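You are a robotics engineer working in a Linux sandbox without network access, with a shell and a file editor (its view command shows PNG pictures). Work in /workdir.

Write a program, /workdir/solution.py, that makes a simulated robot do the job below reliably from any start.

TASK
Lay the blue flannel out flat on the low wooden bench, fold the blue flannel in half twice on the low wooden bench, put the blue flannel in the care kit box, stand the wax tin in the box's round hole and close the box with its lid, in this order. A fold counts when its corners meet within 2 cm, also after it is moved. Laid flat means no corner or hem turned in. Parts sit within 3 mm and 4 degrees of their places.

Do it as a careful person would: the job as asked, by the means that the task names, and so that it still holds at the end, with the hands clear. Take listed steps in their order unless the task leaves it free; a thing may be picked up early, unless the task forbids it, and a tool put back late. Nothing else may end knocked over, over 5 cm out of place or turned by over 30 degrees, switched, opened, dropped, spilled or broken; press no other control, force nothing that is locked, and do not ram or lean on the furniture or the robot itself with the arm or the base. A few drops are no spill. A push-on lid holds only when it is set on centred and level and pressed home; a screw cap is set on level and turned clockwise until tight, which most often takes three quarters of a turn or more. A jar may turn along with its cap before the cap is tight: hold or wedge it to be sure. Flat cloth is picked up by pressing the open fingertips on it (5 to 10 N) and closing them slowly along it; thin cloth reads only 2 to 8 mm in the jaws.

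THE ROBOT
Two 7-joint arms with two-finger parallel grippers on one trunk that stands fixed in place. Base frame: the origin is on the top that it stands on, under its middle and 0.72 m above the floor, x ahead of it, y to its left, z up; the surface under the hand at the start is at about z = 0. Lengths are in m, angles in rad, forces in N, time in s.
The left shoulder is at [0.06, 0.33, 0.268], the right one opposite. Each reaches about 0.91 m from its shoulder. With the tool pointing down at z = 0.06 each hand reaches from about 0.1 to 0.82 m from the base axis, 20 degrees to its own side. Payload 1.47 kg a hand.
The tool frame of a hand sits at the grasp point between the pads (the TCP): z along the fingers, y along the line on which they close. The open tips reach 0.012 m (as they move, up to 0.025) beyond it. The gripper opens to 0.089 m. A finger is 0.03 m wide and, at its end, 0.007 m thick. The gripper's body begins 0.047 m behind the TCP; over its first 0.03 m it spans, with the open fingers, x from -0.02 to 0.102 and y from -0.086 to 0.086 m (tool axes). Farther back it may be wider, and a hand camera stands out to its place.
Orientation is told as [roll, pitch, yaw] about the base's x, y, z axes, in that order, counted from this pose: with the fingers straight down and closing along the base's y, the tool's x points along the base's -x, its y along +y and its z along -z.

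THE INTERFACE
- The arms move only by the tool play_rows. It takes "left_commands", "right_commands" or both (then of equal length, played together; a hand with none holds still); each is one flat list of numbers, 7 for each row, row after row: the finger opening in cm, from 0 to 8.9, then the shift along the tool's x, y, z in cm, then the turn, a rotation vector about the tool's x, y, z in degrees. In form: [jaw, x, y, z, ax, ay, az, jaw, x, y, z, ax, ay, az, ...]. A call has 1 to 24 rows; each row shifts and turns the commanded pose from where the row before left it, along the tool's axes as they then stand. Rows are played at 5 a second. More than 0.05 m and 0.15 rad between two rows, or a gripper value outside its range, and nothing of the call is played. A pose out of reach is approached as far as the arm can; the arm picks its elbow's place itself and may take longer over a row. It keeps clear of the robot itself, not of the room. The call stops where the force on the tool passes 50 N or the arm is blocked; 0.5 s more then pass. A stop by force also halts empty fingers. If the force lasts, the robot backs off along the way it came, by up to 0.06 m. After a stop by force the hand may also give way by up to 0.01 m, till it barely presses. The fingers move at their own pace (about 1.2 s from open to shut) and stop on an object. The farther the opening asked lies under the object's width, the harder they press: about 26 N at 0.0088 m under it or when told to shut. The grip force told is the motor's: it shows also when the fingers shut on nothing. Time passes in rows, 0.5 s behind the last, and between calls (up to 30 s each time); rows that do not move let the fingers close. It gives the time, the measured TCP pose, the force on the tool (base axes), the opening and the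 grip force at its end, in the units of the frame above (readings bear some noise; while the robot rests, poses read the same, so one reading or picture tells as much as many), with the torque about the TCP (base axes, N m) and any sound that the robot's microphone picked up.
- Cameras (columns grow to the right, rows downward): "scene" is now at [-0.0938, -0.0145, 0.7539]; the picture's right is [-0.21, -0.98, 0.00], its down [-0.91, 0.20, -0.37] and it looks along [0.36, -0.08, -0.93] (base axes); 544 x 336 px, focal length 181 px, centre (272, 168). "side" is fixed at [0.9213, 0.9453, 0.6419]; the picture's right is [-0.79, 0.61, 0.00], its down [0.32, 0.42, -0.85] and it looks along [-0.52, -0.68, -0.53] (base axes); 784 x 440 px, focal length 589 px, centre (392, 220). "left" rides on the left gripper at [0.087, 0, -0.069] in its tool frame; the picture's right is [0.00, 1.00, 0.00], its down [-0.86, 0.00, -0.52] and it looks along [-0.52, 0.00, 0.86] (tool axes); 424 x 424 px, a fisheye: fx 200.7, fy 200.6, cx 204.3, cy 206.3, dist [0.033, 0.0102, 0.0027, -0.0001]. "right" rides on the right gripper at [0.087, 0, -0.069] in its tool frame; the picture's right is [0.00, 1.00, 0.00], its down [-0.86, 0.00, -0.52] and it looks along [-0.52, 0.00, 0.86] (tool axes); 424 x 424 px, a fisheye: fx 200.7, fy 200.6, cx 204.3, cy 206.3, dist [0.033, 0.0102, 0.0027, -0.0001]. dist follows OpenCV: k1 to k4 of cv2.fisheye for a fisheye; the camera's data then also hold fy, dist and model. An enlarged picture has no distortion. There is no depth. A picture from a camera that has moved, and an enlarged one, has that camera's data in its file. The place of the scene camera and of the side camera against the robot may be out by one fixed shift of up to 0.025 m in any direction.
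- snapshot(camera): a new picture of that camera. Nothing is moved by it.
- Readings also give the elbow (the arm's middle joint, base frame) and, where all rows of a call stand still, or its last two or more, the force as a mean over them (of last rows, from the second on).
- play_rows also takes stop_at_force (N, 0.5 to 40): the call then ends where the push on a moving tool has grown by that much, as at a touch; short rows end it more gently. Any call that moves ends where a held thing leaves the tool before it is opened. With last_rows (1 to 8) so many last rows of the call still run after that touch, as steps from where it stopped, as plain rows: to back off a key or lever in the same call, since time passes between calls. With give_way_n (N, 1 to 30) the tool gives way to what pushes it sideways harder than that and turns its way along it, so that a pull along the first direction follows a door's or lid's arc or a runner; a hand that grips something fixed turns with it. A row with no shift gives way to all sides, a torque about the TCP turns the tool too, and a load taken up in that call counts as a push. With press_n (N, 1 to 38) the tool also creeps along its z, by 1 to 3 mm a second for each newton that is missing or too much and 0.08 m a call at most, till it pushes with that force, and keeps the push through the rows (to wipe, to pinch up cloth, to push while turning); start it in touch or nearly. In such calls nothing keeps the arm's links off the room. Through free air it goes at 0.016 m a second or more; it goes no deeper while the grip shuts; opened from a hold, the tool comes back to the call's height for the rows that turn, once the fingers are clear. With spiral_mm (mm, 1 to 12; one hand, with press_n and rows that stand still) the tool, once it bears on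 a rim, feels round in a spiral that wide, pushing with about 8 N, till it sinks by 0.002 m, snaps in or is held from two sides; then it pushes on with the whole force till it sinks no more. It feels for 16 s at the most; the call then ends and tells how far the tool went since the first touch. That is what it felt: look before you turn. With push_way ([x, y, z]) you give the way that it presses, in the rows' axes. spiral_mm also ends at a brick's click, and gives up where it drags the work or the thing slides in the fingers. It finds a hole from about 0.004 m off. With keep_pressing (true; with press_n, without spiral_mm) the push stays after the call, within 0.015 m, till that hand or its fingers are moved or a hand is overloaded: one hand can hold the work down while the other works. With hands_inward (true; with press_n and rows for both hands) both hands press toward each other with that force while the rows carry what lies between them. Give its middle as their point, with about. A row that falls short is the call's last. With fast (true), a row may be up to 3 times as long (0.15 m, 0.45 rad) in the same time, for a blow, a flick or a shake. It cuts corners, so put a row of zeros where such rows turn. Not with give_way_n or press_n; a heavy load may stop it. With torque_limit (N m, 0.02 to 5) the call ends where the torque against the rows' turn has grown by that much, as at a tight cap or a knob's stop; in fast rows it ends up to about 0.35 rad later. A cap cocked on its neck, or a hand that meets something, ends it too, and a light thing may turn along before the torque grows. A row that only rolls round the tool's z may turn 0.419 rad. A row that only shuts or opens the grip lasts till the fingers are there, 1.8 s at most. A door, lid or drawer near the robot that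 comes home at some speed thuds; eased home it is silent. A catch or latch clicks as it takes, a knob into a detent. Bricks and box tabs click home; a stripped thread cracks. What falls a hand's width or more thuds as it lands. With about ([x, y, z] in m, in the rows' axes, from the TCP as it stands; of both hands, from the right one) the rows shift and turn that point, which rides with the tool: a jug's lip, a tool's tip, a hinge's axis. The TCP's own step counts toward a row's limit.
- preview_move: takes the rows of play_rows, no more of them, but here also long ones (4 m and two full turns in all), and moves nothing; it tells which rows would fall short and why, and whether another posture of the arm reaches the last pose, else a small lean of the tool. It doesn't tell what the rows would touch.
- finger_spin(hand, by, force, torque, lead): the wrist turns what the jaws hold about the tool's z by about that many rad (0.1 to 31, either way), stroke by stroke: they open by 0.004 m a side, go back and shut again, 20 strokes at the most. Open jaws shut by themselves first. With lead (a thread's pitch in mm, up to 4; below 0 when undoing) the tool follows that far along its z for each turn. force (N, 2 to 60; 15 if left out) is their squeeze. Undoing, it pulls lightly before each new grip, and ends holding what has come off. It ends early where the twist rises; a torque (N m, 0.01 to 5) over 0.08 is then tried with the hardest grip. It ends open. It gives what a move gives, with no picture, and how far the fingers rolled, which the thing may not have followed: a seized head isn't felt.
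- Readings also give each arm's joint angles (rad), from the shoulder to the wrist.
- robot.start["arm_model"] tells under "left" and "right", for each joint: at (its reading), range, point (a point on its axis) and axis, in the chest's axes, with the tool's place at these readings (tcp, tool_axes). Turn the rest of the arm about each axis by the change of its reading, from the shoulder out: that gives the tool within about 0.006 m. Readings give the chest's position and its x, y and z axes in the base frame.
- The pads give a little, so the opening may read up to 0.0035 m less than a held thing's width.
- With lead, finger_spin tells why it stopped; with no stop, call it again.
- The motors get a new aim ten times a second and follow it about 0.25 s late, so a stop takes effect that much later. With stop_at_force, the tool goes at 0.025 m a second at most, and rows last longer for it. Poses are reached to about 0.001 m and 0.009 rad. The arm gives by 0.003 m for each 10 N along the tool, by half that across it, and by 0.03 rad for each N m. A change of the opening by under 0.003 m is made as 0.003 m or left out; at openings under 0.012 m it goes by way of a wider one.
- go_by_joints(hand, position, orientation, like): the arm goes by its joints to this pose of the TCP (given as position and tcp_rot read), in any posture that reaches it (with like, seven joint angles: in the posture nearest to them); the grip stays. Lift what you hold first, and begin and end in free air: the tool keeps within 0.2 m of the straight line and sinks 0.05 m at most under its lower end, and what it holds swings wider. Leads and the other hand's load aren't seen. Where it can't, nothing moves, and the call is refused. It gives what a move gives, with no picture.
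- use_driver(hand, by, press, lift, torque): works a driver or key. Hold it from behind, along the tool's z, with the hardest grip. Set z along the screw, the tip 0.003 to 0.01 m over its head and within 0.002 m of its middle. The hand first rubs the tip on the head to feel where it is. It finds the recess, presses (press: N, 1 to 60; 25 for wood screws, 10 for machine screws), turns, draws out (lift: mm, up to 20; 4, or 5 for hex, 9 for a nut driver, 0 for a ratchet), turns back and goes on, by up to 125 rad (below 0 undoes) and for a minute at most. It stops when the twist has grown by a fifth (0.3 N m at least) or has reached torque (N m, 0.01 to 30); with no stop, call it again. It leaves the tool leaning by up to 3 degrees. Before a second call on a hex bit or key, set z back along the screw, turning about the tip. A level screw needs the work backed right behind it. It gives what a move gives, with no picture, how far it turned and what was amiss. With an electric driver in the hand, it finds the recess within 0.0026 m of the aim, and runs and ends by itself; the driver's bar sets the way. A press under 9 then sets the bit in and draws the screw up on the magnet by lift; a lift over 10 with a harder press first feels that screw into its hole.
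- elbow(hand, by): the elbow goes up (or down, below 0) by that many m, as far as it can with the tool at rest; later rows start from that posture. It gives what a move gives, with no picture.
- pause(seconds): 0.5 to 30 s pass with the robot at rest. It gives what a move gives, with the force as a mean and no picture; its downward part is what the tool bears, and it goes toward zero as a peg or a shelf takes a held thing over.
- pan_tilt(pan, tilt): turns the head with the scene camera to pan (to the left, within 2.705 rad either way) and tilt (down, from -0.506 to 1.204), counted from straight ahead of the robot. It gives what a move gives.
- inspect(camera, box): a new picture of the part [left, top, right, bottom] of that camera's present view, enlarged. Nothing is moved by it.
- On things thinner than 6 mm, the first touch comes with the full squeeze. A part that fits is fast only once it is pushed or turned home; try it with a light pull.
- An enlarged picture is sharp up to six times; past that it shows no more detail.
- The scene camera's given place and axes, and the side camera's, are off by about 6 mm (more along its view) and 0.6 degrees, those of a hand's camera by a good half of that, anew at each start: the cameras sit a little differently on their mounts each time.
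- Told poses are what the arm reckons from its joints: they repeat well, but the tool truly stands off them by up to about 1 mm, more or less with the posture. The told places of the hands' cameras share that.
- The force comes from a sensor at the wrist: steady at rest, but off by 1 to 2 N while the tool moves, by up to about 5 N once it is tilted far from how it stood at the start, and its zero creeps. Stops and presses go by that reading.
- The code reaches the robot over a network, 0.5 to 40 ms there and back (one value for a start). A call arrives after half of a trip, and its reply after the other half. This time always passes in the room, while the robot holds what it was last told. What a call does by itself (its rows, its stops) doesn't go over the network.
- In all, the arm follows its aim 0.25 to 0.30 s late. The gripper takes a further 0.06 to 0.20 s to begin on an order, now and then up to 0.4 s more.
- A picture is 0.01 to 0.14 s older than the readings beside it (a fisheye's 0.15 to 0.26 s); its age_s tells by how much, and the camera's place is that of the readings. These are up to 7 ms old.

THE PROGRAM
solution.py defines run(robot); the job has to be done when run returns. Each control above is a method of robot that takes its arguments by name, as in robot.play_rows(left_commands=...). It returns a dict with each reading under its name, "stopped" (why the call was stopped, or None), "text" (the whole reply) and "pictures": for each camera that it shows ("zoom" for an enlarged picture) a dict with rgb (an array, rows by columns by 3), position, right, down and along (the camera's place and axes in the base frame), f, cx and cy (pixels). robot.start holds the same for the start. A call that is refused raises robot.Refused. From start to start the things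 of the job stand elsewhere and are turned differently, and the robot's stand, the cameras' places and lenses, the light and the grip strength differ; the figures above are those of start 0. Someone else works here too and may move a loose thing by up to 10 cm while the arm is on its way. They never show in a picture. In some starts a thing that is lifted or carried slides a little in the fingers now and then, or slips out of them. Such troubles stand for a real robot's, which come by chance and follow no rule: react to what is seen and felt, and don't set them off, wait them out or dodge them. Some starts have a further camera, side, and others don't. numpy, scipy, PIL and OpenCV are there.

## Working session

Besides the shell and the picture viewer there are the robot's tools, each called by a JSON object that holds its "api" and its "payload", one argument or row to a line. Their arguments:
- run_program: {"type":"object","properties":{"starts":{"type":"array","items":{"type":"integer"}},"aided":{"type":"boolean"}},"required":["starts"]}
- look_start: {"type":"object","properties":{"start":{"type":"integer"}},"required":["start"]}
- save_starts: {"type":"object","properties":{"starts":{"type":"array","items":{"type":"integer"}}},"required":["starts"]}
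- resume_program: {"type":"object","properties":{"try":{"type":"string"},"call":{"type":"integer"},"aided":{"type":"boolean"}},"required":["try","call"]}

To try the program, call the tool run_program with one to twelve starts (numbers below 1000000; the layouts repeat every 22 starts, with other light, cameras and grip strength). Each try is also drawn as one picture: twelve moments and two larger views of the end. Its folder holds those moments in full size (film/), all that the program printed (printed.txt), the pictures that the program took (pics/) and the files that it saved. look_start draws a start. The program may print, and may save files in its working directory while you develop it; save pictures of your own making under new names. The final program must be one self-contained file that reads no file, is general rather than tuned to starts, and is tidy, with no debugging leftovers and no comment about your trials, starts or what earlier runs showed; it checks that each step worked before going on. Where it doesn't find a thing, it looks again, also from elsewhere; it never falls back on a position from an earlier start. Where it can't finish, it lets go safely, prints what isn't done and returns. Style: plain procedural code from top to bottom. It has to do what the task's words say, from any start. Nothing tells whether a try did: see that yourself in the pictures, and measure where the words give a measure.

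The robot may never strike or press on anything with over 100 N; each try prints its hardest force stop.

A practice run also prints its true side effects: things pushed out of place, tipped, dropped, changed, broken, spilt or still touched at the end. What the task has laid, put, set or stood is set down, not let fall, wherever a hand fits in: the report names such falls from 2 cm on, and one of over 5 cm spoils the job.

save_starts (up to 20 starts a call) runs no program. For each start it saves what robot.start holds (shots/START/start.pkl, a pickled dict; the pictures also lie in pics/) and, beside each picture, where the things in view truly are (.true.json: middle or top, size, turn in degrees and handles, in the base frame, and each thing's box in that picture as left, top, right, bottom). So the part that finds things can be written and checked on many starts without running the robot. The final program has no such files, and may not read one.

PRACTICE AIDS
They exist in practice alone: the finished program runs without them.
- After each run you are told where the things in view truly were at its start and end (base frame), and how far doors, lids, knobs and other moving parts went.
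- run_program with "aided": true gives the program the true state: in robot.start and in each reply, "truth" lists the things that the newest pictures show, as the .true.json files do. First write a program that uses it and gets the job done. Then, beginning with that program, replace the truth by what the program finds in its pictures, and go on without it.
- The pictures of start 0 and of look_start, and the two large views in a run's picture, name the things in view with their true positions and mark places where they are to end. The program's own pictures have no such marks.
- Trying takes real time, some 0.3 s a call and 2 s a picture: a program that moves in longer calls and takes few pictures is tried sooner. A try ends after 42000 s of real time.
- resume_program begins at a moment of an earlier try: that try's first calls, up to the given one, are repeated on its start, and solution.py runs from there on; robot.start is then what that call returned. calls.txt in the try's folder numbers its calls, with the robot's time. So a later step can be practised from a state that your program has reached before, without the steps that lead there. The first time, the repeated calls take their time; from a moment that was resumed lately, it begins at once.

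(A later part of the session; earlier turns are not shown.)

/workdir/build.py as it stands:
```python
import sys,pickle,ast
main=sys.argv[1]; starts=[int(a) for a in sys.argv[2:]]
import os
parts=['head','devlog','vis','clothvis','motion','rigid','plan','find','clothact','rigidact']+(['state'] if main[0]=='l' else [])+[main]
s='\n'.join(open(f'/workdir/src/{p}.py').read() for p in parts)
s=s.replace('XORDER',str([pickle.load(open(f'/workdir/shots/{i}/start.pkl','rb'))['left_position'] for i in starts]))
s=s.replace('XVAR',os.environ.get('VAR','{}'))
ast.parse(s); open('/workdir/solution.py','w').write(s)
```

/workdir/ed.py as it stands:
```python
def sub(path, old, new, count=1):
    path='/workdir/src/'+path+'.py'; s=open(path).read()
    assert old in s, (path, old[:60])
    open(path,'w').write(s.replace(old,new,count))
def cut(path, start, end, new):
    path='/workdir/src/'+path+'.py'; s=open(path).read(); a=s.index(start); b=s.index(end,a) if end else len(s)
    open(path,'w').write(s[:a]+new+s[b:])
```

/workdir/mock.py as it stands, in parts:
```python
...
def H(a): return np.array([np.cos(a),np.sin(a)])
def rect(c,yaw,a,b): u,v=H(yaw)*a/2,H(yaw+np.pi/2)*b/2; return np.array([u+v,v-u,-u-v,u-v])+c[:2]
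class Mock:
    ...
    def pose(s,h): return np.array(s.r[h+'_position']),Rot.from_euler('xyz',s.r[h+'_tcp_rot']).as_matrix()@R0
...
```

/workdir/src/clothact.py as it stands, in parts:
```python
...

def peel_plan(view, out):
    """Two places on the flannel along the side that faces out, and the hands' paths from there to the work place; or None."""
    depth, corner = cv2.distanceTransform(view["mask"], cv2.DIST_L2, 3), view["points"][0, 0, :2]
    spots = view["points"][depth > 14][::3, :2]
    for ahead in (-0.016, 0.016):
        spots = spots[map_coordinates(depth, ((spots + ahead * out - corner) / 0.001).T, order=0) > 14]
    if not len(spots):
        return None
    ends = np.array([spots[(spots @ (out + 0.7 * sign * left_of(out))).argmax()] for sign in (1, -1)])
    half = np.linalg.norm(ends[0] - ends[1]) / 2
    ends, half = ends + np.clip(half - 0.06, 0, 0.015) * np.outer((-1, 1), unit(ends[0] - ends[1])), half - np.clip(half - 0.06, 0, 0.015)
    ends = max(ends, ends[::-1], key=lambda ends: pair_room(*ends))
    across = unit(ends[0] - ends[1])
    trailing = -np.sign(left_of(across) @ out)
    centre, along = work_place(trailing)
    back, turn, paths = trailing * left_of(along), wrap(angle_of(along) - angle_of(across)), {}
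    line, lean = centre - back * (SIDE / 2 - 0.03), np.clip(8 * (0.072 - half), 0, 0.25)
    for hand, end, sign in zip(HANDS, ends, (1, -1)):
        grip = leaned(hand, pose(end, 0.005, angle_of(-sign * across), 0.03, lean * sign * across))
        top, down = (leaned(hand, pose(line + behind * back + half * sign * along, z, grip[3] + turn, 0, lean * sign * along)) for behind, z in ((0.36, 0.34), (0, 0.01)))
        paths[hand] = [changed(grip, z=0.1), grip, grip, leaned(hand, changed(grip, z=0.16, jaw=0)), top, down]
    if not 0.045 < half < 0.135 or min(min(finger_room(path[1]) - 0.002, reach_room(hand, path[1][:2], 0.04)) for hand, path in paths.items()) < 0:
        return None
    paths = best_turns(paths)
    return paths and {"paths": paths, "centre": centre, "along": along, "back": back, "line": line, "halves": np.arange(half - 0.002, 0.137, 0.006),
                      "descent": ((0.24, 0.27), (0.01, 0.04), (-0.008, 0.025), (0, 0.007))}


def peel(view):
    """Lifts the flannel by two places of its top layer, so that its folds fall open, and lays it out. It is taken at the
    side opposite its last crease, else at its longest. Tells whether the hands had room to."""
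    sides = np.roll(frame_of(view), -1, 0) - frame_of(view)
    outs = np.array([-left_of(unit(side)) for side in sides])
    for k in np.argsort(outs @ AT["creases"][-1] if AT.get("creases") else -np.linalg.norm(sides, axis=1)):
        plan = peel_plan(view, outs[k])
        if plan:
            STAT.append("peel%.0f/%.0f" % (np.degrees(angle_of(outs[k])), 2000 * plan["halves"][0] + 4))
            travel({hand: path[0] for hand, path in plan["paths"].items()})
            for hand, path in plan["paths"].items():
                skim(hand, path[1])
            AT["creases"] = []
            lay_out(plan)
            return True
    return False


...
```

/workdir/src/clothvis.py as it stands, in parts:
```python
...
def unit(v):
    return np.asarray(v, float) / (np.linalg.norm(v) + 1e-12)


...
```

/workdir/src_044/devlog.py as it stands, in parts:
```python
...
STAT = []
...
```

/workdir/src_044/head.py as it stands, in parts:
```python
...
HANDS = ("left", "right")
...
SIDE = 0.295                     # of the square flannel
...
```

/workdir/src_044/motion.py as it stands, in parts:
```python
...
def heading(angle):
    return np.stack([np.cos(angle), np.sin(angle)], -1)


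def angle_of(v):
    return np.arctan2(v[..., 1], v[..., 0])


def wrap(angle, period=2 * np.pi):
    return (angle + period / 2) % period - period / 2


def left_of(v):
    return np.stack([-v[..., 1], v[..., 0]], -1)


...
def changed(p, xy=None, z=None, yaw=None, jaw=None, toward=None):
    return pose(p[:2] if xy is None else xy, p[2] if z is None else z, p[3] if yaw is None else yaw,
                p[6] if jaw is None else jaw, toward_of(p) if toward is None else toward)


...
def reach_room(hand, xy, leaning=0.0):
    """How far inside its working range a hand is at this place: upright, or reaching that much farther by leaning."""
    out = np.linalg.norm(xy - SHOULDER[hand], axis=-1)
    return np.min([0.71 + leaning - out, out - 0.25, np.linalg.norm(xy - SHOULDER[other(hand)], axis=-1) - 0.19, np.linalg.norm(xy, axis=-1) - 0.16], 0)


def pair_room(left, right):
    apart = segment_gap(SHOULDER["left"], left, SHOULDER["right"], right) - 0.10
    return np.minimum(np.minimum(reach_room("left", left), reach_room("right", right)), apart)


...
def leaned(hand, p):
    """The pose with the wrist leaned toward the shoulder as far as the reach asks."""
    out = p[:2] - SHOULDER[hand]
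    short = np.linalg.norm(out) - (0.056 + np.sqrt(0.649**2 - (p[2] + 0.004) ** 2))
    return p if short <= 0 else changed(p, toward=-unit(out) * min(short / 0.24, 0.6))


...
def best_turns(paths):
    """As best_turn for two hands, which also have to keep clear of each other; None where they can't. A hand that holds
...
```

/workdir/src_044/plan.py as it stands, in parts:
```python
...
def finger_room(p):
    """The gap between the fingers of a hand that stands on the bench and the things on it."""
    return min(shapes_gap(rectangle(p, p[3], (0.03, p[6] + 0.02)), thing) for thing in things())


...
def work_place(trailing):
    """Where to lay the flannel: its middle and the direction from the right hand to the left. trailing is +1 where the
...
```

```bash
cd /workdir; cat src/find.py src/rigidact.py src/devlog.py
```

```text
# ---------------------------------------------------------------- looking for things

SWEEPS = ([(0.69, 0.27), (0.47, 0.05), (0.25, -0.17)], [(0.3, 0.45), (0.55, -0.05), (0.22, 0.02)])
MIDDLE = np.array([0.45, 0.05])


def sweep(k):
    """Pictures of the whole bench, from high up."""
    TAG[0] = "sweep"
    return [look_down(xy, 0.42, -2.4, ahead=0.04) for xy in SWEEPS[k % 2]]


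def guess(name, pics, centre, half):
    """A thing's place in these pictures, or None. The lid may lie on the bench, on the box or against it."""
    rough, fit, heights = {"box": (rough_box, fit_box, [RIM]), "lid": (rough_lid, fit_lid, [LID_TOP, LID_SEATED, 0.03]),
                           "tin": (rough_tin, fit_rings, [TIN_TOP, TIN_TOP + 0.01])}[name]
    best, most = None, -1.0
    for z in heights:
        place = rough(pics, centre, half, z)
        if place is not None:
            place, share = fit(pics, place)
            best, most = (place, share) if share > most else (best, most)
        if most > 0.7:
            break
    return best, most


def search(name, pics=None):
    """The rough place of a thing, wherever on the bench it is."""
    for k in range(4):
        pics = pics or sweep(k)
        if name == "flannel":
            views = [view for view in (cloth_view(pic, pic["position"], 0.45) for pic in pics) if view]
            place = max(views, key=lambda view: view["area"] * (1 + view["whole"]))["centre"] if views else None
        else:
            place = guess(name, pics, MIDDLE, 0.55)[0]
        if place is not None:
            return place
        pics = None
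    raise Trouble("the %s is nowhere to be seen" % name)


def locate(name, yaw=None):
    """Measures the box, the lid or the tin from above; returns that picture."""
    for k in range(5):
        TAG[0] = name
        pic = look_down(AT[name], 0.22 if name == "tin" else 0.33, yaw, aside=(0, 0, 0.03, -0.03, 0)[k])
        place, share = guess(name, [pic], AT[name], 0.3)
        if place is None or (k == 2 and share < 0.4):
            AT[name] = search(name)
            continue
        if name == "tin":
            check(name, place, share)
            TAG[0] = "tin zoom"
            place, share = fit_rings([enlarged(pic, np.c_[rectangle(place, 0, (0.11, 0.11)), np.full(4, place[3])])], place)
        moved, AT[name] = np.linalg.norm(place[:2] - AT[name][:2]), place
        check(name, place, share)
        if moved < 0.03 and share > (0.5 if k < 3 else 0.25):
            return pic
    raise Trouble("could not measure the " + name)


def margin_round(outline, margin):
    out = outline - outline.mean(0)
    return np.c_[outline + margin * out / np.linalg.norm(out, axis=1)[:, None], np.zeros(len(out))]


def see_flannel(height):
    """A view of the whole flannel from above, from an enlarged picture if that shows it whole."""
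    for _ in range(5):
        TAG[0] = "flannel"
        z = 0.012 if "box" in AT and point_gaps(AT["flannel"], footprint("box")) < 0 else 0.002
        view = cloth_view(look_down(AT["flannel"], height), AT["flannel"], z=z)
        if view is None:
            AT["flannel"] = search("flannel")
            continue
        AT["flannel"] = (view["outline"].min(0) + view["outline"].max(0)) / 2
        if view["whole"]:
            TAG[0] = "zoom"
            close = cloth_view(enlarged(view["pic"], margin_round(view["outline"], 0.02)), AT["flannel"], z=z)
            return close if close and close["whole"] else view
        height = min(height + 0.06, 0.45)
    raise Trouble("could not see the whole flannel")


def circle(hand, outline, enlarge=True):
    """Plain and enlarged pictures of what lies within an outline, from up to four sides."""
    centre, radius = cv2.minEnclosingCircle(outline.astype(np.float32))
    centre, height = np.array(centre), np.clip(2 * radius + 0.05, 0.28, 0.4)
    turns = angle_of(centre - SHOULDER[hand]) - 1.0 - 0.95 * np.arange(4)
    plain, close = [], []
    for yaw, ahead, aside, higher in zip(turns, (0.07, 0.04, 0.03, 0.08), (0.06, -0.06, 0.06, -0.06), (0.04, 0, 0, 0.04)):
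        p = look_pose(hand, centre, height + higher, yaw, ahead, aside)
        if holds(other(hand)) and route_gap([(hand, p)]) < 0.015:
            continue
        TAG[0] = "survey"
        plain.append(look_from(hand, p))
        TAG[0] = "close"
        if enlarge:
            close.append(enlarged(plain[-1], margin_round(outline, 0.02)))
    if not MOUNT[hand].any():
        calibrate(hand, ROBOT["bench pictures"] + plain, centre)
        ROBOT["bench pictures"] += plain
    return plain, close


def corners_around(hand, outline):
    """The likely corners of the flannel within an outline, and the flannel's own outline."""
    plain, close = ([view for view in (cloth_view(pic, outline.mean(0), 0.32) for pic in pics) if view] for pics in circle(hand, outline))
    if not plain:
        raise Trouble("the flannel is not where it was")
    corners = likely_corners(close)
    note_corners(corners)
    return corners, max(plain, key=lambda view: view["area"] * (1 + view["whole"]))["outline"]


def find_things(pics):
    for name in ("box", "lid", "tin"):
        AT[name] = search(name, pics)
        check(name, AT[name], 1)


def survey():
    """Finds all four things, and how the left camera sits on its hand."""
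    pics = sweep(0)
    learn_bench(pics)
    ROBOT["bench pictures"] = list(pics)
    AT["flannel"] = search("flannel", pics)
    for k in range(3):
        circle("left", rectangle(AT["flannel"] + 0.1 * np.sign(k) * heading(2.5 * k), 0, (0.2, 0.2)), enlarge=False)
        if MOUNT["left"].any():
            return find_things(pics)
    raise Trouble("could not find how the camera sits on the hand")

# ---------------------------------------------------------------- handling the tin and the lid

def grasp(grip, least, most):
    """Comes down on a thing, shuts the left hand on it and checks its width."""
    must(move({"left": changed(grip, z=grip[2] + 0.03)}))
    must(move({"left": grip}, step=0.01, stop_at_force=8))
    must(move({"left": changed(grip, jaw=0)}, rest=2))
    note_bite(["left"])
    if not least < width("left") < most:
        raise Trouble("the fingers missed")


def carry(name, path, **options):
    """Moves what the left hand holds; should it slip out, it is looked for where the hand then was."""
    stopped = move({"left": path}, **options)
    AT[name][:3] = measured("left")[[0, 1, 3]]
    must(stopped)


def seat(goal):
    """Lowers what the left hand holds to the goal, feeling for the way in if it meets an edge. Returns how far it stays above."""
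    must(move({"left": changed(goal, z=goal[2] + 0.014)}, step=0.02, rest=1))
    move({"left": changed(goal, z=goal[2] - 0.004)}, step=0.002, stop_at_force=4)
    STAT.append("touch%.1f" % (1000 * (measured("left")[2] - goal[2])))
    if measured("left")[2] > goal[2] + 0.002:
        play({"left": [measured("left")] * 3}, press_n=8, spiral_mm=5)
        STAT.append("spiral%.1f" % (1000 * (measured("left")[2] - goal[2])))
    return measured("left")[2] - goal[2]


def release():
    p = changed(measured("left"), jaw=width("left") + 0.022)
    must(move({"left": p}, rest=2))
    must(move({"left": leaned("left", changed(p, z=max(p[2] + 0.05, 0.1), toward=(0, 0)))}, step=0.02))


def height_at(xy, about, yaw, press=0, rub=0.0):
    """Presses on a top with the shut fingertips and tells how high it is. One that is too high is rubbed round, so that it drops in."""
    p = leaned("left", pose(xy, about, yaw, 0))
    travel({"left": changed(p, z=about + 0.06)})
    must(move({"left": changed(p, z=about + 0.016)}, step=0.01, jaw_step=0.02, rest=1))
    move({"left": changed(p, z=about - 0.008)}, step=0.002, stop_at_force=3)
    top = measured("left")[2]
    STAT.append("top%.1f" % (1000 * top))
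    if press and (top > about + 0.0015 or not rub):
        turns = np.arange(0, 7.1, np.pi / 4) if rub else np.zeros(4)
        play({"left": [changed(p, xy=xy + by, z=top) for by in [0, 0, *(rub * heading(turns)), 0, 0]]}, press_n=press)
        top = min(top, measured("left")[2] + 0.0003 * press)
        STAT.append("pressed%.1f" % (1000 * top))
    must(move({"left": changed(p, z=about + 0.06, jaw=0.02)}, step=0.02))
    return top


def tin_turn(end_yaw):
    """The hand's yaw at the tin: with the camera away from the mast and the fingers clear of the box."""
    tin, box = AT["tin"][:2], footprint("box")
    if point_gaps(tin, box) < 0:
        return end_yaw
    wanted = end_yaw + wrap(angle_of(-tin) - end_yaw) * (point_gaps(tin, box) > 0.1)
    yaws = within_turn("left", tin, wanted + np.radians(np.arange(-90, 91, 10)))
    return yaws[(np.minimum(shapes_gap(rectangle(tin, yaws, (0.03, 0.125)), box), 0.012) - 0.001 * np.abs(yaws - wanted)).argmax()]


def place_tin():
    """Tells whether the tin stands in the hole; if not, carries it there, low over the bench."""
    end_yaw = best_turn("left", pose(AT["box"], 0.1, AT["box"][2] + np.pi / 2, 0), 2 * np.pi)[3]
    locate("box", end_yaw)
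    hole, outward = placed(AT["box"], HOLE), left_of(heading(AT["box"][2]))
    end_yaw += wrap(angle_of(outward) - end_yaw)
    locate("tin", tin_turn(end_yaw))
    tin, top, yaw = AT["tin"][:2].copy(), TIN_TOP, tin_turn(end_yaw)
    gap = point_gaps(tin, footprint("box"))
    boxed = gap < 0
    if boxed:
        top = height_at(tin, TIN_TOP + FLOOR, end_yaw, 4 * (np.linalg.norm(tin - hole[:2]) < 0.008), 0.005)
        STAT.append("tin off%.1f" % (1000 * np.linalg.norm(tin - hole[:2])))
        if top < TIN_TOP + FLOOR + 0.0015 and np.linalg.norm(tin - hole[:2]) < 0.012:
            return True
    grip = pose(tin, top - 0.014 - 0.005 * (not boxed), yaw, 0.078)
    must(move({"left": changed(grip, z=0.08)}))
    grasp(grip, 0.046, 0.056)
    ready = pose(hole[:2] + 0.087 * outward, 0.03, end_yaw, 0)
    if boxed:
        path = [changed(grip, z=0.07, jaw=0), changed(ready, z=0.07)]
    else:
        clear = tin + unit(tin - AT["box"][:2]) * 1.5 * max(0.07 - gap, 0)
        along = heading(AT["box"][2]) * np.clip((clear - ready[:2]) @ heading(AT["box"][2]), -0.19, 0.19)
        path = [changed(grip, z=0.03, jaw=0), changed(grip, xy=clear, z=0.03, jaw=0), changed(ready, xy=ready[:2] + along)]
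    carry("tin", path + [ready], step=0.03, rest=1)
    TAG[0] = "tin held"
    pic, hand = picture("left"), measured("left")
    held, plain = fit_rings([pic], np.r_[hand[:2], 0, hand[2] + top - grip[2]], lifts=np.arange(-0.008, 0.005, 0.002))
    hole, plainer = fit_rings([pic], np.r_[hole[:2], 0, INSERT], (HOLE_RADIUS,))
    foot = held[3] - TIN_TOP - hand[2]
    STAT.append("held x%.1f z%.1f s%.2f/%.2f" % ((held[:2] - hand[:2]) @ outward * 1000, foot * 1000, plain, plainer))
    if min(plain, plainer) < 0.5 or np.linalg.norm(held[:2] - hand[:2]) > 0.0055:
        raise Trouble("the tin has slid in the fingers")
    goal = leaned("left", pose(hole[:2] + hand[:2] - held[:2], FLOOR - foot, hand[3], 0))
    carry("tin", [changed(p, z=RIM + 0.005 - foot) for p in (ready, goal)], step=0.035)
    seat(goal)
    release()
    return False


def lid_turns():
    """The hand's yaws at the lid and at the box, with the lid's short side along the hand's x."""
    options = []
    for k, m in product(range(-4, 3), range(-4, 3)):
        path = [pose(AT["lid"], 0.1, AT["lid"][2] + k * np.pi, 0), pose(AT["box"], 0.1, AT["box"][2] + m * np.pi, 0)]
        options.append((10 * min(wrist_room("left", path), 0.9) - abs(path[1][3] - path[0][3]), path[0][3], path[1][3]))
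    return max(options)[1:]


def see_lid():
    """Measures the lid from two places, with its height and its tilt. Returns the hand's yaw at the lid."""
    pic = locate("lid", lid_turns()[0])
    TAG[0] = "lid close"
    yaw = lid_turns()[0]
    near = look_from("left", leaned("left", pose(AT["lid"], AT["lid"][3] + 0.11, yaw, OPEN)))
    lid, share = fit_lid([pic, near], AT["lid"], np.eye(6))
    check("lid", lid, share)
    if share < 0.5:
        raise Trouble("the lid is not where it was")
    AT["lid"] = lid
    return lid_turns()[0]


def place_lid():
    """Tells whether the lid sits on the box; if not, sets it on, or else down in front of the box for a new start."""
    if point_gaps(AT["lid"][:2], footprint("box")) > 0.05:
        locate("box", lid_turns()[1])
    yaw, lid = see_lid(), AT["lid"].copy()
    end_yaw, on_bench = lid_turns()[1], lid[3] < LID_TOP + 0.005
    STAT.append("lid z%.1f t%.1f" % (1000 * lid[3], np.degrees(np.hypot(*lid[4:]))))
    if abs(lid[3] - LID_SEATED) < 0.008 and np.hypot(*lid[4:]) < 0.05:
        spot = lid[:2] + 0.04 * unit(SHOULDER["left"] - lid[:2])
        if height_at(spot, LID_SEATED, angle_of(lid[:2] - spot) - np.pi / 2, 12) < LID_SEATED + 0.0018:
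            return True
    grip = leaned("left", pose(placed(lid, [0, 0, 0.005]), max(lid[3], LID_TOP) + 0.005 if not on_bench else LID_TOP + 0.005, yaw, 0.06))
    must(move({"left": changed(grip, z=grip[2] + 0.06)}))
    grasp(grip, 0.012, 0.028)
    toward = heading(AT["box"][2]) * np.sign(heading(AT["box"][2]) @ AT["box"][:2])
    ready = pose(AT["box"][:2] - 0.27 * toward, 0.035, end_yaw, 0)
    goal = leaned("left", pose(AT["box"], LID_SEATED + 0.005, end_yaw, 0))
    if on_bench:
        carry("lid", [changed(grip, z=0.035, jaw=0), ready], step=0.025, turn=0.08, rest=1)
        TAG[0] = "lid held"
        pic, hand = picture("left"), measured("left")
        held, share = fit_lid([pic], np.r_[hand[:2], hand[3], hand[2] - 0.005, 0, 0], np.vstack([np.r_[heading(hand[3]), 0, 0, 0, 0], np.eye(6)[2:5]]),
                              (0.007, 0.002))
        check("lid", held, share)
        off = held[:2] - hand[:2]
        STAT.append("held x%.1f z%.1f a%.1f s%.2f" % (off @ heading(hand[3]) * 1000, (held[3] - hand[2] + 0.005) * 1000, np.degrees(held[2] - hand[3]), share))
        if share < 0.75 or held[3] < hand[2] - 0.009 or np.linalg.norm(off) > 0.005:
            raise Trouble("the lid has slid in the fingers")
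        goal = changed(goal, xy=goal[:2] - off, yaw=end_yaw - held[2] + hand[3])
        carry("lid", [changed(ready, z=0.09), changed(goal, z=0.09)], step=0.03)
        if seat(goal) < 0.0035:
            AT["lid"] = np.r_[AT["box"][:3], LID_SEATED, 0, 0]
            release()
            return False
    carry("lid", [changed(measured("left"), z=0.095), changed(ready, z=0.095), ready], step=0.025)
    AT["lid"][3:] = LID_TOP, 0, 0
    free_hands()
    return False


def persist(step, what):
    """Repeats a step till it finds its work done."""
    for _ in range(V["tries"]):
        try:
            if step():
                return
        except Trouble as trouble:
            note_trouble(trouble)
            free_hands()
    raise Trouble(what)

import pickle, time, traceback
np.set_printoptions(precision=4, suppress=True, linewidth=200)
EVENTS = []
TAG = [""]
SIDECAM = {}
T0 = time.time()

def log(*a):
    with open("log.txt", "a") as f:
        print(f"[{ROBOT.get('clock', 0):6.1f} {time.time() - T0:5.0f}]", *a, file=f)

def note_picture(pic):
    EVENTS.append({"tag": TAG[0], "camera": pic["camera"], "position": pic["position"], "cx": pic["cx"], "clock": ROBOT["clock"], "truth": ROBOT.get("truth"),
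                   "mount": {k: v.copy() for k, v in MOUNT.items()}, "pose": {h: measured(h) for h in HANDS}})
    pickle.dump(EVENTS, open("events.pkl", "wb"))

def truth(name):
    for e in [ROBOT] + EVENTS[::-1] + [ROBOT["robot"].start]:
        for t in e.get("truth") or []:
            if t["name"] == name:
                return t

def show(tag, *hands):
    for h in hands or HANDS:
        log(tag, h, measured(h), "F", ROBOT[h + "_wrist_force"], "w", ROBOT[h + "_grip_width"], ROBOT[h + "_grasp_force"], "q", ROBOT[h + "_joint angles"])

def spy(tag, point, size=0.2):
    start = SIDECAM or ROBOT["robot"].start["pictures"]
    if "side" not in start:
        return
    TAG[0] = tag
    pic = start["side"]
    u, v = project(pic, point)
    r = size * pic["f"] / np.linalg.norm(point - pic["position"])
    box = np.clip([u - r, v - r * 0.56, u + r, v + r * 0.56], 0, [784, 440, 784, 440])
    if box[2] - box[0] > 20 and box[3] - box[1] > 10:
        picture("side", box)
    t = truth("blue flannel")
    log(tag, "true", t["own_corners"], t["top_z"], t["lies_open"])

STAT = []
V = {}

def check(name, place, share):
    t = truth({"box": "care kit box", "lid": "maple box lid", "tin": "red wax tin"}[name])
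    if t:
        log("check", name, TAG[0], "share %.2f" % share, "err mm", ((place[:2] - t["centre"][:2]) * 1000).round(1), "deg", np.degrees(wrap(place[2] - np.radians(t["yaw"]), np.pi)).round(1) * (name != "tin"),
            "z", place[3].round(4), place[4:], "true", t["centre"], t["tilt"])

def cloth_stat(shown, view):
    t = truth("blue flannel")
    text = "\n %.0fs s%s a%.2f" % (ROBOT["clock"], shown, view["area"] / SIDE**2)
    if t:
        oc = np.array(t["own_corners"])
        d = np.sort(np.linalg.norm(oc[:, None] - oc[None], axis=-1)[np.triu_indices(4, 1)])
        log("seen", shown, "true", t["own_corners"], t["lies_open"], t["top_z"])
        d = (d * 1000).round().astype(int)
        if d[0] > 240: text += " D%.0f/%.0f" % (1000 * (np.linalg.norm(oc[0] - oc[2]) - np.linalg.norm(oc[1] - oc[3])), 1000 * skew(view) * (1 if corner_name(corners_of(view)[0]) in "02" else -1))
        text += " %s o%.2f z%.0f" % (d[-1:] if d[-1] < 120 else d[:2] if d[1] < 120 else d[:4], t["lies_open"], t["top_z"] * 1000)
    STAT.append(text + ":")

def note_bite(hands):
    for hand in hands:
        show("bite", hand)
    STAT.append("/".join("%s%.1f" % (hand[0], width(hand) * 1000) for hand in hands))

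def corner_name(point):
    t = truth("blue flannel")
    if not t:
        return "?"
    d = np.linalg.norm(np.array(t["own_corners"])[:, :2] - point, axis=1)
    return str(d.argmin()) if d.min() < 0.012 else "x"

def note_corners(corners):
    log("corners", [(corner_name(c["point"]), c["point"], round(c["doubt"], 1)) for c in corners])

def note_pair(corners, first, held):
    STAT.append("pair(%s)" % " ".join(h[0] + corner_name(corners[h]["point"]) + "*" * (h == first) for h in HANDS) + "drag%.0f" % (1000 * np.linalg.norm(held[:2] - corners[first]["grip"][:2])))

def note_trouble(trouble):
    log(traceback.format_exc())
    STAT.append("!! " + str(trouble).replace("the commanded pose", "|").split("|")[0][:90])

def note_call(name):
    if name not in ("snapshot", "inspect"):
        with open("moves.txt", "a") as f:
            print("%.1f" % ROBOT["clock"], name, *[x for h in HANDS for x in (h[0], measured(h)[:4].round(3), np.round(ROBOT[h + "_joint angles"], 2), ROBOT[h + "_grip_width"], ROBOT[h + "_grasp_force"])], file=f)

def note_gather(grips, hem_hand=None):
    TAG[0] = "gathered"
    for hand in HANDS:
        show("gathered", hand); log("torque", ROBOT[hand + "_torque"])
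    picture(hem_hand or "left", (130, 200, 290, 360))
    t = truth("blue flannel")
    if t:
        a, b = grips["left"][:2], grips["right"][:2]
        oc = np.array(t["own_corners"])
        STAT.append("sym" + ",".join("%.0f" % (1000 * v) for v in cross(unit(a - b), oc[:, :2] - a)))

def note_stack(view, expected):
    if expected < 1 or not squarely(view) or view["area"] > 0.6 * SIDE**2 or "creases" not in AT:
        return
    corners = corners_of(view)
    order = np.argsort(corners @ np.sum(AT["creases"], 0))[:1 if len(AT["creases"]) == 2 else 2]
    boxed = point_gaps(AT["flannel"], footprint("box")) < 0
    for k in order:
        out = unit(unit(corners[k] - corners[k - 1]) + unit(corners[k] - corners[k - 3]))
        at = corners[k] - 0.012 * out
        yaw = best_turn("left", pose(at, 0.1, angle_of(-out), 0), 2 * np.pi)[3]
        for tag, height, ahead in (("stack above", 0.19, 0.0), ("stack aslant", 0.155, 0.11))[len(AT["creases"]) == 1:2 - boxed]:
            TAG[0] = "stack plain"
            try:
                pic = look_down(at, height, yaw, ahead=ahead)
            except Trouble:
                continue
            TAG[0] = tag
            enlarged(pic, np.c_[rectangle(at, 0, (0.06, 0.06)), np.full(4, 0.005)])
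```

```bash
cd /workdir; python3 build.py e9 16 19 3 20 8 21 10 13 9 4 2 18; cat > /tmp/dbgpeel.py <<'E'
import sys,os
sys.path.insert(0,'/workdir')
from mock import *
for i in sys.argv[1:]:
    os.makedirs('/tmp/mock'+i,exist_ok=True);os.chdir('/tmp/mock'+i)
    g={};exec(compile(open('/workdir/solution.py').read(),'/workdir/solution.py','exec'),g);m=Mock(int(i));m.g=g
    g['ROBOT'].update(m.start,robot=m)
    g['AT'].update(box=np.r_[m.box[:3],.044],lid=np.r_[m.lid[:3],.01],tin=np.r_[m.tin[:3],.032])
    c=g['work_place'](-1)[0]
    for yaw in np.radians([0,30,60]):
        m.cloth=rect(c,yaw,.15,.152)
        g['AT']['flannel']=c
        view=g['cloth_view'](g['look_down'](c,.26),c)
        o=g['best_turns']
        def bt(paths):
            r=o(paths)
            gaps=[[round(g['way_gap'](g['turned'](paths['left'],a*np.pi)[k:k+2],g['turned'](paths['right'],b*np.pi)[k:k+2])*1000) for k in range(5)] for a in (0,1) for b in (0,1)]
            wr=[[round(max(g['wrist_room'](h,g['turned'](paths[h],(a+2*n)*np.pi)) for n in range(-3,3)),2) for a in (0,1)] for h in ('left','right')]
            print('    ',bool(r),gaps,wr,'half',np.linalg.norm(paths['left'][1][:2]-paths['right'][1][:2]).round(3))
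            return r
        g['best_turns']=bt
        for k in range(4):
            print(i,round(np.degrees(yaw)+90*k),bool(g['peel_plan'](view,H(yaw+k*np.pi/2))))
        g['best_turns']=o
E
python3 /tmp/dbgpeel.py 19 2>&1 | tail -40
```

```text
     False [[26, 26, 26, 15, 26], [-32, -32, -32, -38, -32], [-32, -32, -32, -38, -32], [-16, -16, -16, -20, -16]] [[np.float64(1.2), np.float64(0.8)], [np.float64(-0.68), np.float64(2.21)]] half 0.12
19 0 False
     False [[26, 26, 26, -35, 26], [-32, -32, -32, -49, -32], [-32, -32, -32, -49, -32], [-16, -16, -16, -49, -16]] [[np.float64(-0.78), np.float64(0.8)], [np.float64(-0.68), np.float64(0.73)]] half 0.12
19 90 False
     False [[26, 26, 26, 9, 13], [-32, -32, -32, -40, -40], [-32, -32, -32, -36, -33], [-16, -16, -16, -29, -26]] [[np.float64(1.07), np.float64(0.87)], [np.float64(-0.6), np.float64(2.38)]] half 0.12
19 180 False
     False [[25, 26, 22, -36, 13], [-32, -32, -32, -49, -40], [-32, -32, -32, -52, -33], [-16, -16, -16, -52, -26]] [[np.float64(-1.03), np.float64(0.87)], [np.float64(-0.6), np.float64(0.63)]] half 0.12
19 270 False
     False [[26, 26, 26, -4, 26], [-32, -32, -32, -37, -32], [-32, -32, -32, -37, -32], [-16, -16, -16, -34, -16]] [[np.float64(0.63), np.float64(0.8)], [np.float64(-0.68), np.float64(1.66)]] half 0.12
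19 30 False
     False [[26, 26, 26, 13, 13], [-32, -32, -32, -40, -40], [-32, -32, -32, -33, -33], [-16, -16, -16, -26, -26]] [[np.float64(1.68), np.float64(0.71)], [np.float64(-0.42), np.float64(2.38)]] half 0.12
19 120 False
     False [[26, 26, 26, -7, 13], [-32, -32, -32, -40, -40], [-32, -32, -32, -40, -33], [-16, -16, -16, -40, -26]] [[np.float64(0.34), np.float64(0.87)], [np.float64(-0.6), np.float64(1.72)]] half 0.12
19 210 False
     False [[26, 26, 26, 25, 26], [-32, -32, -32, -33, -32], [-32, -32, -32, -33, -32], [-16, -16, -16, -16, -16]] [[np.float64(1.85), np.float64(0.8)], [np.float64(-0.32), np.float64(2.46)]] half 0.12
19 300 False
     False [[26, 26, 26, -30, 26], [-32, -32, -32, -45, -32], [-32, -32, -32, -45, -32], [-16, -16, -16, -45, -16]] [[np.float64(-0.03), np.float64(0.8)], [np.float64(-0.68), np.float64(1.17)]] half 0.12
19 60 False
     False [[26, 26, 26, 13, 13], [-32, -32, -32, -40, -40], [-32, -32, -32, -33, -33], [-16, -16, -16, -26, -26]] [[np.float64(1.68), np.float64(0.87)], [np.float64(-0.42), np.float64(2.54)]] half 0.12
19 150 False
     False [[26, 26, 26, -31, 13], [-32, -32, -32, -47, -40], [-32, -32, -32, -47, -33], [-16, -16, -16, -47, -26]] [[np.float64(-0.38), np.float64(0.87)], [np.float64(-0.6), np.float64(1.13)]] half 0.12
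19 240 False
     False [[26, 26, 26, 25, 26], [-32, -32, -32, -33, -32], [-32, -32, -32, -33, -32], [-16, -16, -16, -16, -16]] [[np.float64(1.71), np.float64(0.8)], [np.float64(-0.33), np.float64(2.46)]] half 0.119
19 330 False
```

```bash
cd /workdir; cat > /tmp/p.py <<'E'
from ed import *
cut('clothact','def peel_plan(view, out):','def peel(view):','''def peel_plan(view, out):
    """Two places on the flannel along the side that faces out, and the hands' paths from there to the work place; or None."""
    spots = view["points"][cv2.distanceTransform(view["mask"], cv2.DIST_L2, 3) > 24][::3, :2]
    if not len(spots):
        return None
    ends = np.array([spots[(spots @ (out + 0.7 * sign * left_of(out))).argmax()] for sign in (1, -1)])
    ends = max(ends, ends[::-1], key=lambda ends: pair_room(*ends))
    across, half = unit(ends[0] - ends[1]), np.linalg.norm(ends[0] - ends[1]) / 2
    trailing = -np.sign(left_of(across) @ out)
    centre, along = work_place(trailing)
    back, turn = trailing * left_of(along), wrap(angle_of(along) - angle_of(across))
    line, lean = centre - back * (SIDE / 2 - 0.03), np.clip(10 * (0.075 - half), 0, 0.25)
    for askew in sorted(product((0, 0.9, -0.9), repeat=2), key=np.linalg.norm) * (0.04 < half < 0.135):
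        paths = {}
        for hand, end, sign, by in zip(HANDS, ends, (1, -1), askew):
            yaw = angle_of(-sign * across) + by
            grip = leaned(hand, pose(end, 0.005, yaw, 0.03, -lean * heading(yaw)))
            top, down = (leaned(hand, pose(line + behind * back + half * sign * along, z, yaw + turn, 0, lean * sign * along)) for behind, z in ((0.36, 0.34), (0, 0.01)))
            paths[hand] = [changed(grip, z=0.1), grip, grip, leaned(hand, changed(grip, z=0.16, jaw=0)), top, down]
        paths = all(finger_room(path[1]) > 0.002 and reach_room(hand, path[1][:2], 0.04) > 0 for hand, path in paths.items()) and best_turns(paths)
        if paths:
            STAT.append("askew%.1f/%.1f" % askew)
            return {"paths": paths, "centre": centre, "along": along, "back": back, "line": line, "halves": np.arange(half - 0.002, 0.137, 0.006),
                    "descent": ((0.24, 0.27), (0.01, 0.04), (-0.008, 0.025), (0, 0.007))}
    return None


''')
E
PYTHONPATH=. python3 /tmp/p.py; python3 build.py e9 16 19 3 20 8 21 10 13 9 4 2 18; python3 /tmp/dbgpeel.py 19 3 2>&1 | grep -v '^  ' | tr '\n' ';'; python3 /tmp/dbgpeel.py 19 2>&1 | head -20 | cut -c1-220
```

```text
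Traceback (most recent call last):;TypeError: can't multiply sequence by non-int of type 'numpy.bool';Traceback (most recent call last):
  File "/tmp/dbgpeel.py", line 23, in <module>
    print(i,round(np.degrees(yaw)+90*k),bool(g['peel_plan'](view,H(yaw+k*np.pi/2))))
                                             ~~~~~~~~~~~~~~^^^^^^^^^^^^^^^^^^^^^^^
  File "/workdir/solution.py", line 1605, in peel_plan
    for askew in sorted(product((0, 0.9, -0.9), repeat=2), key=np.linalg.norm) * (0.04 < half < 0.135):
                 ~~~~~~~~~~~~~~~~~~~~~~~~~~~~~~~~~~~~~~~~~~~~~~~~~~~~~~~~~~~~~~^~~~~~~~~~~~~~~~~~~~~~~
TypeError: can't multiply sequence by non-int of type 'numpy.bool'
```

```bash
cd /workdir; cat > /tmp/p.py <<'E'
from ed import *
sub('clothact','''key=np.linalg.norm) * (0.04 < half < 0.135):''','''key=np.linalg.norm):''')
sub('clothact','''    trailing = -np.sign(left_of(across) @ out)
''','''    if not 0.04 < half < 0.135:
        return None
    trailing = -np.sign(left_of(across) @ out)
''')
E
PYTHONPATH=. python3 /tmp/p.py; python3 build.py e9 16 19 3 20 8 21 10 13 9 4 2 18; python3 /tmp/dbgpeel.py 19 3 > /tmp/o.txt 2>&1;  grep -v '^  ' /tmp/o.txt| tr '\n' ';'; head -20 /tmp/o.txt | cut -c1-220
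```

```text
19 0 True;19 90 False;19 180 True;19 270 False;19 30 True;19 120 True;19 210 True;19 300 True;19 60 False;19 150 True;19 240 False;19 330 True;3 0 True;3 90 False;3 180 True;3 270 False;3 30 True;3 120 True;3 210 True;3 300 True;3 60 False;3 150 True;3 240 False;3 330 True;     False [[46, 46, 46, 33, 46], [-16, -16, -16, -29, -16], [-16, -16, -16, -29, -16], [-22, -22, -22, -23, -22]] [[np.float64(1.41), np.float64(0.63)], [np.float64(-0.78), np.float64(2.07)]] half 0.101
     True [[43, 43, 43, 29, 47], [28, 28, 28, 24, 37], [-14, -14, -14, -25, -10], [-7, -7, -7, -25, -10]] [[np.float64(1.41), np.float64(0.63)], [np.float64(0.12), np.float64(1.04)]] half 0.101
19 0 True
     False [[46, 46, 46, -36, 46], [-16, -16, -16, -46, -16], [-16, -16, -16, -46, -16], [-22, -22, -22, -46, -22]] [[np.float64(-0.89), np.float64(0.62)], [np.float64(-0.79), np.float64(0.53)]] half 0.1
     False [[36, 42, 32, -49, 47], [27, 27, 27, -49, 37], [-14, -14, -14, -49, -9], [-7, -7, -7, -49, -9]] [[np.float64(-0.89), np.float64(0.62)], [np.float64(0.11), np.float64(-0.06)]] half 0.1
     False [[43, 43, 43, -32, 47], [27, 27, 27, -32, 47], [-14, -14, -14, -46, -9], [-7, -7, -7, -46, -9]] [[np.float64(-0.89), np.float64(0.62)], [np.float64(-1.69), np.float64(1.37)]] half 0.1
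     False [[26, 34, 22, -49, 47], [-14, -14, -14, -49, -9], [26, 27, 22, -49, 47], [-7, -7, -7, -49, -9]] [[np.float64(-1.62), np.float64(1.17)], [np.float64(-0.79), np.float64(0.53)]] half 0.1
     False [[43, 43, 43, -32, 47], [-14, -14, -14, -46, -9], [27, 27, 27, -32, 47], [-7, -7, -7, -46, -9]] [[np.float64(0.36), np.float64(-0.28)], [np.float64(-0.79), np.float64(0.53)]] half 0.1
     False [[-2, 8, -8, -69, 42], [-2, 2, -8, -69, 37], [-2, 2, -8, -69, 38], [-2, 2, -8, -69, 37]] [[np.float64(-1.62), np.float64(1.17)], [np.float64(0.11), np.float64(-0.06)]] half 0.1
     False [[16, 16, 16, -56, 39], [16, 16, 16, -56, 39], [16, 16, 16, -56, 39], [-29, -29, -29, -56, -9]] [[np.float64(-1.62), np.float64(1.17)], [np.float64(-1.69), np.float64(1.37)]] half 0.1
     False [[16, 16, 16, -56, 39], [16, 16, 16, -56, 37], [16, 16, 16, -56, 39], [-29, -29, -29, -56, -9]] [[np.float64(0.36), np.float64(-0.28)], [np.float64(0.11), np.float64(-0.06)]] half 0.1
     False [[38, 38, 38, -25, 42], [2, 2, 2, -26, 38], [2, 2, 2, -26, 38], [2, 2, 2, -26, 38]] [[np.float64(0.36), np.float64(-0.28)], [np.float64(-1.69), np.float64(1.37)]] half 0.1
19 90 False
     False [[45, 45, 45, 13, 14], [-16, -16, -16, -42, -42], [-16, -16, -16, -34, -30], [-22, -22, -22, -28, -28]] [[np.float64(1.25), np.float64(0.69)], [np.float64(-0.69), np.float64(2.3)]] half 0.102
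     True [[43, 43, 43, 14, 16], [28, 28, 28, 14, 16], [-14, -14, -14, -41, -41], [-8, -8, -8, -41, -41]] [[np.float64(1.25), np.float64(0.69)], [np.float64(0.21), np.float64(1.22)]] half 0.102
19 180 True
     False [[46, 46, 46, -37, 14], [-16, -16, -16, -52, -42], [-16, -16, -16, -52, -31], [-22, -22, -22, -52, -28]] [[np.float64(-1.21), np.float64(0.69)], [np.float64(-0.69), np.float64(0.45)]] half 0.101
     False [[23, 33, 18, -53, 16], [23, 28, 18, -53, 16], [-14, -14, -14, -53, -41], [-7, -7, -7, -53, -41]] [[np.float64(-1.21), np.float64(0.69)], [np.float64(0.21), np.float64(-0.13)]] half 0.101
     False [[43, 43, 43, -40, 15], [28, 28, 28, -40, 15], [-14, -14, -14, -51, -45], [-7, -7, -7, -51, -45]] [[np.float64(-1.21), np.float64(0.69)], [np.float64(-1.59), np.float64(1.25)]] half 0.101
     False [[13, 24, 6, -53, 19], [-14, -14, -14, -53, -37], [13, 24, 6, -53, 19], [-7, -7, -7, -53, -37]] [[np.float64(-1.56), np.float64(0.93)], [np.float64(-0.69), np.float64(0.45)]] half 0.101
```

```bash
cd /workdir; cat > /tmp/p.py <<'E'
from ed import *
sub('clothact','''product((0, 0.9, -0.9), repeat=2)''','''product((0, 1.1, -1.1), repeat=2)''')
sub('clothact','''            top, down = (leaned(hand, pose(line + behind * back + half * sign * along, z, yaw + turn, 0, lean * sign * along)) for behind, z in ((0.36, 0.34), (0, 0.01)))
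''','''            top, down = (leaned(hand, pose(line + behind * back + half * sign * along, z, yaw + turn, 0, -lean * heading(yaw + turn)))
                         for behind, z in ((0.36, 0.34), (0, 0.01)))
''')
E
PYTHONPATH=. python3 /tmp/p.py; python3 build.py e9 16 19 3 20 8 21 10 13 9 4 2 18; python3 /tmp/dbgpeel.py 19 > /tmp/o.txt 2>&1;  grep -v '^  ' /tmp/o.txt| tr '\n' ';'; python3 mock.py 19 3 2>&1 | grep -v "^  P" | cut -c1-260 | tail -40
```

```text
19 0 True;19 90 False;19 180 True;19 270 False;19 30 True;19 120 True;19 210 False;19 300 True;19 60 False;19 150 True;19 240 False;19 330 True; 129s s0 a1.01 D17/17 [296 296 296 296] o0.99 z10: way121 turn-15 tip0.35 l4.0/r4.0 sym148,147,-148,-148 l4.0/r4.0 
 154s s1 a0.51 [0 0] o0.99 z10: hem r lower 10 bow-0.0 
 260s sNone a0.51 [0 0] o0.99 z10: hem r way9 turn-22 tip0.55 
   in10 p16 l4.0/r4.0 sym148,-148,-148,148 l4.0/r4.0 
 286s sNone a0.26 [148 148 150 150] o0.99 z10: 0:(-74 75 z0) 1:(74 75 z0) 2:(74 -75 z0) 3:(-74 -75 z0) dress F-0.2 
 297s sNone a0.26 [148 148 150 150] o0.99 z10: 0:(-74 75 z0) 1:(74 75 z0) 2:(74 -75 z0) 3:(-74 -75 z0) askew0.0/1.1 peel-171/97 skim p3.5 z2.1 l2.5 skim p3.5 z2.1 r2.5 span273 
 337s sNone a0.96 D0/-0 [280 280 296 296] o0.99 z10: hem0 296 l0:39/r1:39 
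 351s s0 a1.01 D17/17 [296 296 296 296] o0.99 z10: diag 31 in45 pull9.9 
 365s s0 a1.01 D17/16 [296 296 296 296] o0.99 z10: diag 31 in45 pull9.6 
 379s s0 a1.01 D17/17 [296 296 296 296] o0.99 z10: diag 31 in45 pull9.9 
 393s s0 a1.01 D17/17 [296 296 296 296] o0.99 z10: way-59 turn-15 tip0.35 l4.0/r4.0 sym148,147,-149,-148 l4.0/r4.0 
 417s s1 a0.51 [0 0] o0.99 z10: hem l way8 turn-22 tip0.55 
   in10 p16 l4.0/r4.0 sym-148,148,148,-148 l4.0/r4.0 
 443s s2 a0.26 [148 148 150 150] o0.99 z10: l4.0 l4.0 l4.0 
 464s s2 a0.24 [150 150 150 150] o0.99 z10: 
 468s sNone a0.25 [150 150 150 150] o0.99 z10:
k 2
real 29
3 
 19s sNone a0.29 [130 130 195 195] o0.99 z10: pair(l2* rx)drag187 (60,60)z1.3 l4.0 pair(l0* r1)drag0 (60,60)z1.3 r4.0 span267 
 74s sNone a0.96 D0/0 [280 280 296 296] o0.99 z10: hem0 296 l0:39/r1:39 
 88s s0 a1.01 D17/17 [296 296 296 296] o0.99 z10: diag 31 in45 pull9.9 
 102s s0 a1.01 D17/16 [296 296 296 296] o0.99 z10: diag 31 in45 pull9.6 
 116s s0 a1.01 D17/17 [296 296 296 296] o0.99 z10: diag 31 in45 pull9.9 
 130s s0 a1.01 D17/16 [296 296 296 296] o0.99 z10: way-51 turn-7 tip0.35 l4.0/r4.0 sym147,147,-149,-148 l4.0/r4.0 
 154s s1 a0.51 [0 0] o0.99 z10: hem l lower 10 bow0.1 
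 260s sNone a0.51 [0 0] o0.99 z10: hem l way-6 turn-45 tip0.55 
   in10 p16 l4.0/r4.0 sym-148,148,148,-148 l4.0/r4.0 
 286s sNone a0.26 [148 148 150 150] o0.99 z10: 0:(-74 75 z0) 1:(74 75 z0) 2:(74 -75 z0) 3:(-74 -75 z0) dress F0.0 
 297s sNone a0.26 [148 148 150 150] o0.99 z10: 0:(-74 75 z0) 1:(74 75 z0) 2:(74 -75 z0) 3:(-74 -75 z0) askew0.0/1.1 peel174/99 skim p3.5 z2.1 l2.5 skim p3.5 z2.1 r2.5 span263 
 336s sNone a0.96 D0/0 [280 280 296 296] o0.99 z10: hem0 296 l0:39/r1:39 
 350s s0 a1.01 D17/17 [296 296 296 296] o0.99 z10: diag 31 in45 pull9.9 
 364s s0 a1.01 D17/16 [296 296 296 296] o0.99 z10: diag 31 in45 pull9.6 
 378s s0 a1.01 D17/17 [296 296 296 296] o0.99 z10: diag 31 in45 pull9.9 
 392s s0 a1.01 D17/16 [296 296 296 296] o0.99 z10: way-51 turn-7 tip0.35 l4.0/r4.0 sym147,147,-149,-148 l4.0/r4.0 
 416s s1 a0.51 [0 0] o0.99 z10: hem l way-6 turn-45 tip0.55 
   in10 p16 l4.0/r4.0 sym-148,148,148,-148 l4.0/r4.0 
 442s s2 a0.26 [148 148 150 150] o0.99 z10: l4.0 l4.0 l4.0 
 463s s2 a0.24 [150 150 150 150] o0.99 z10: 
 467s sNone a0.25 [150 150 150 150] o0.99 z10:
```

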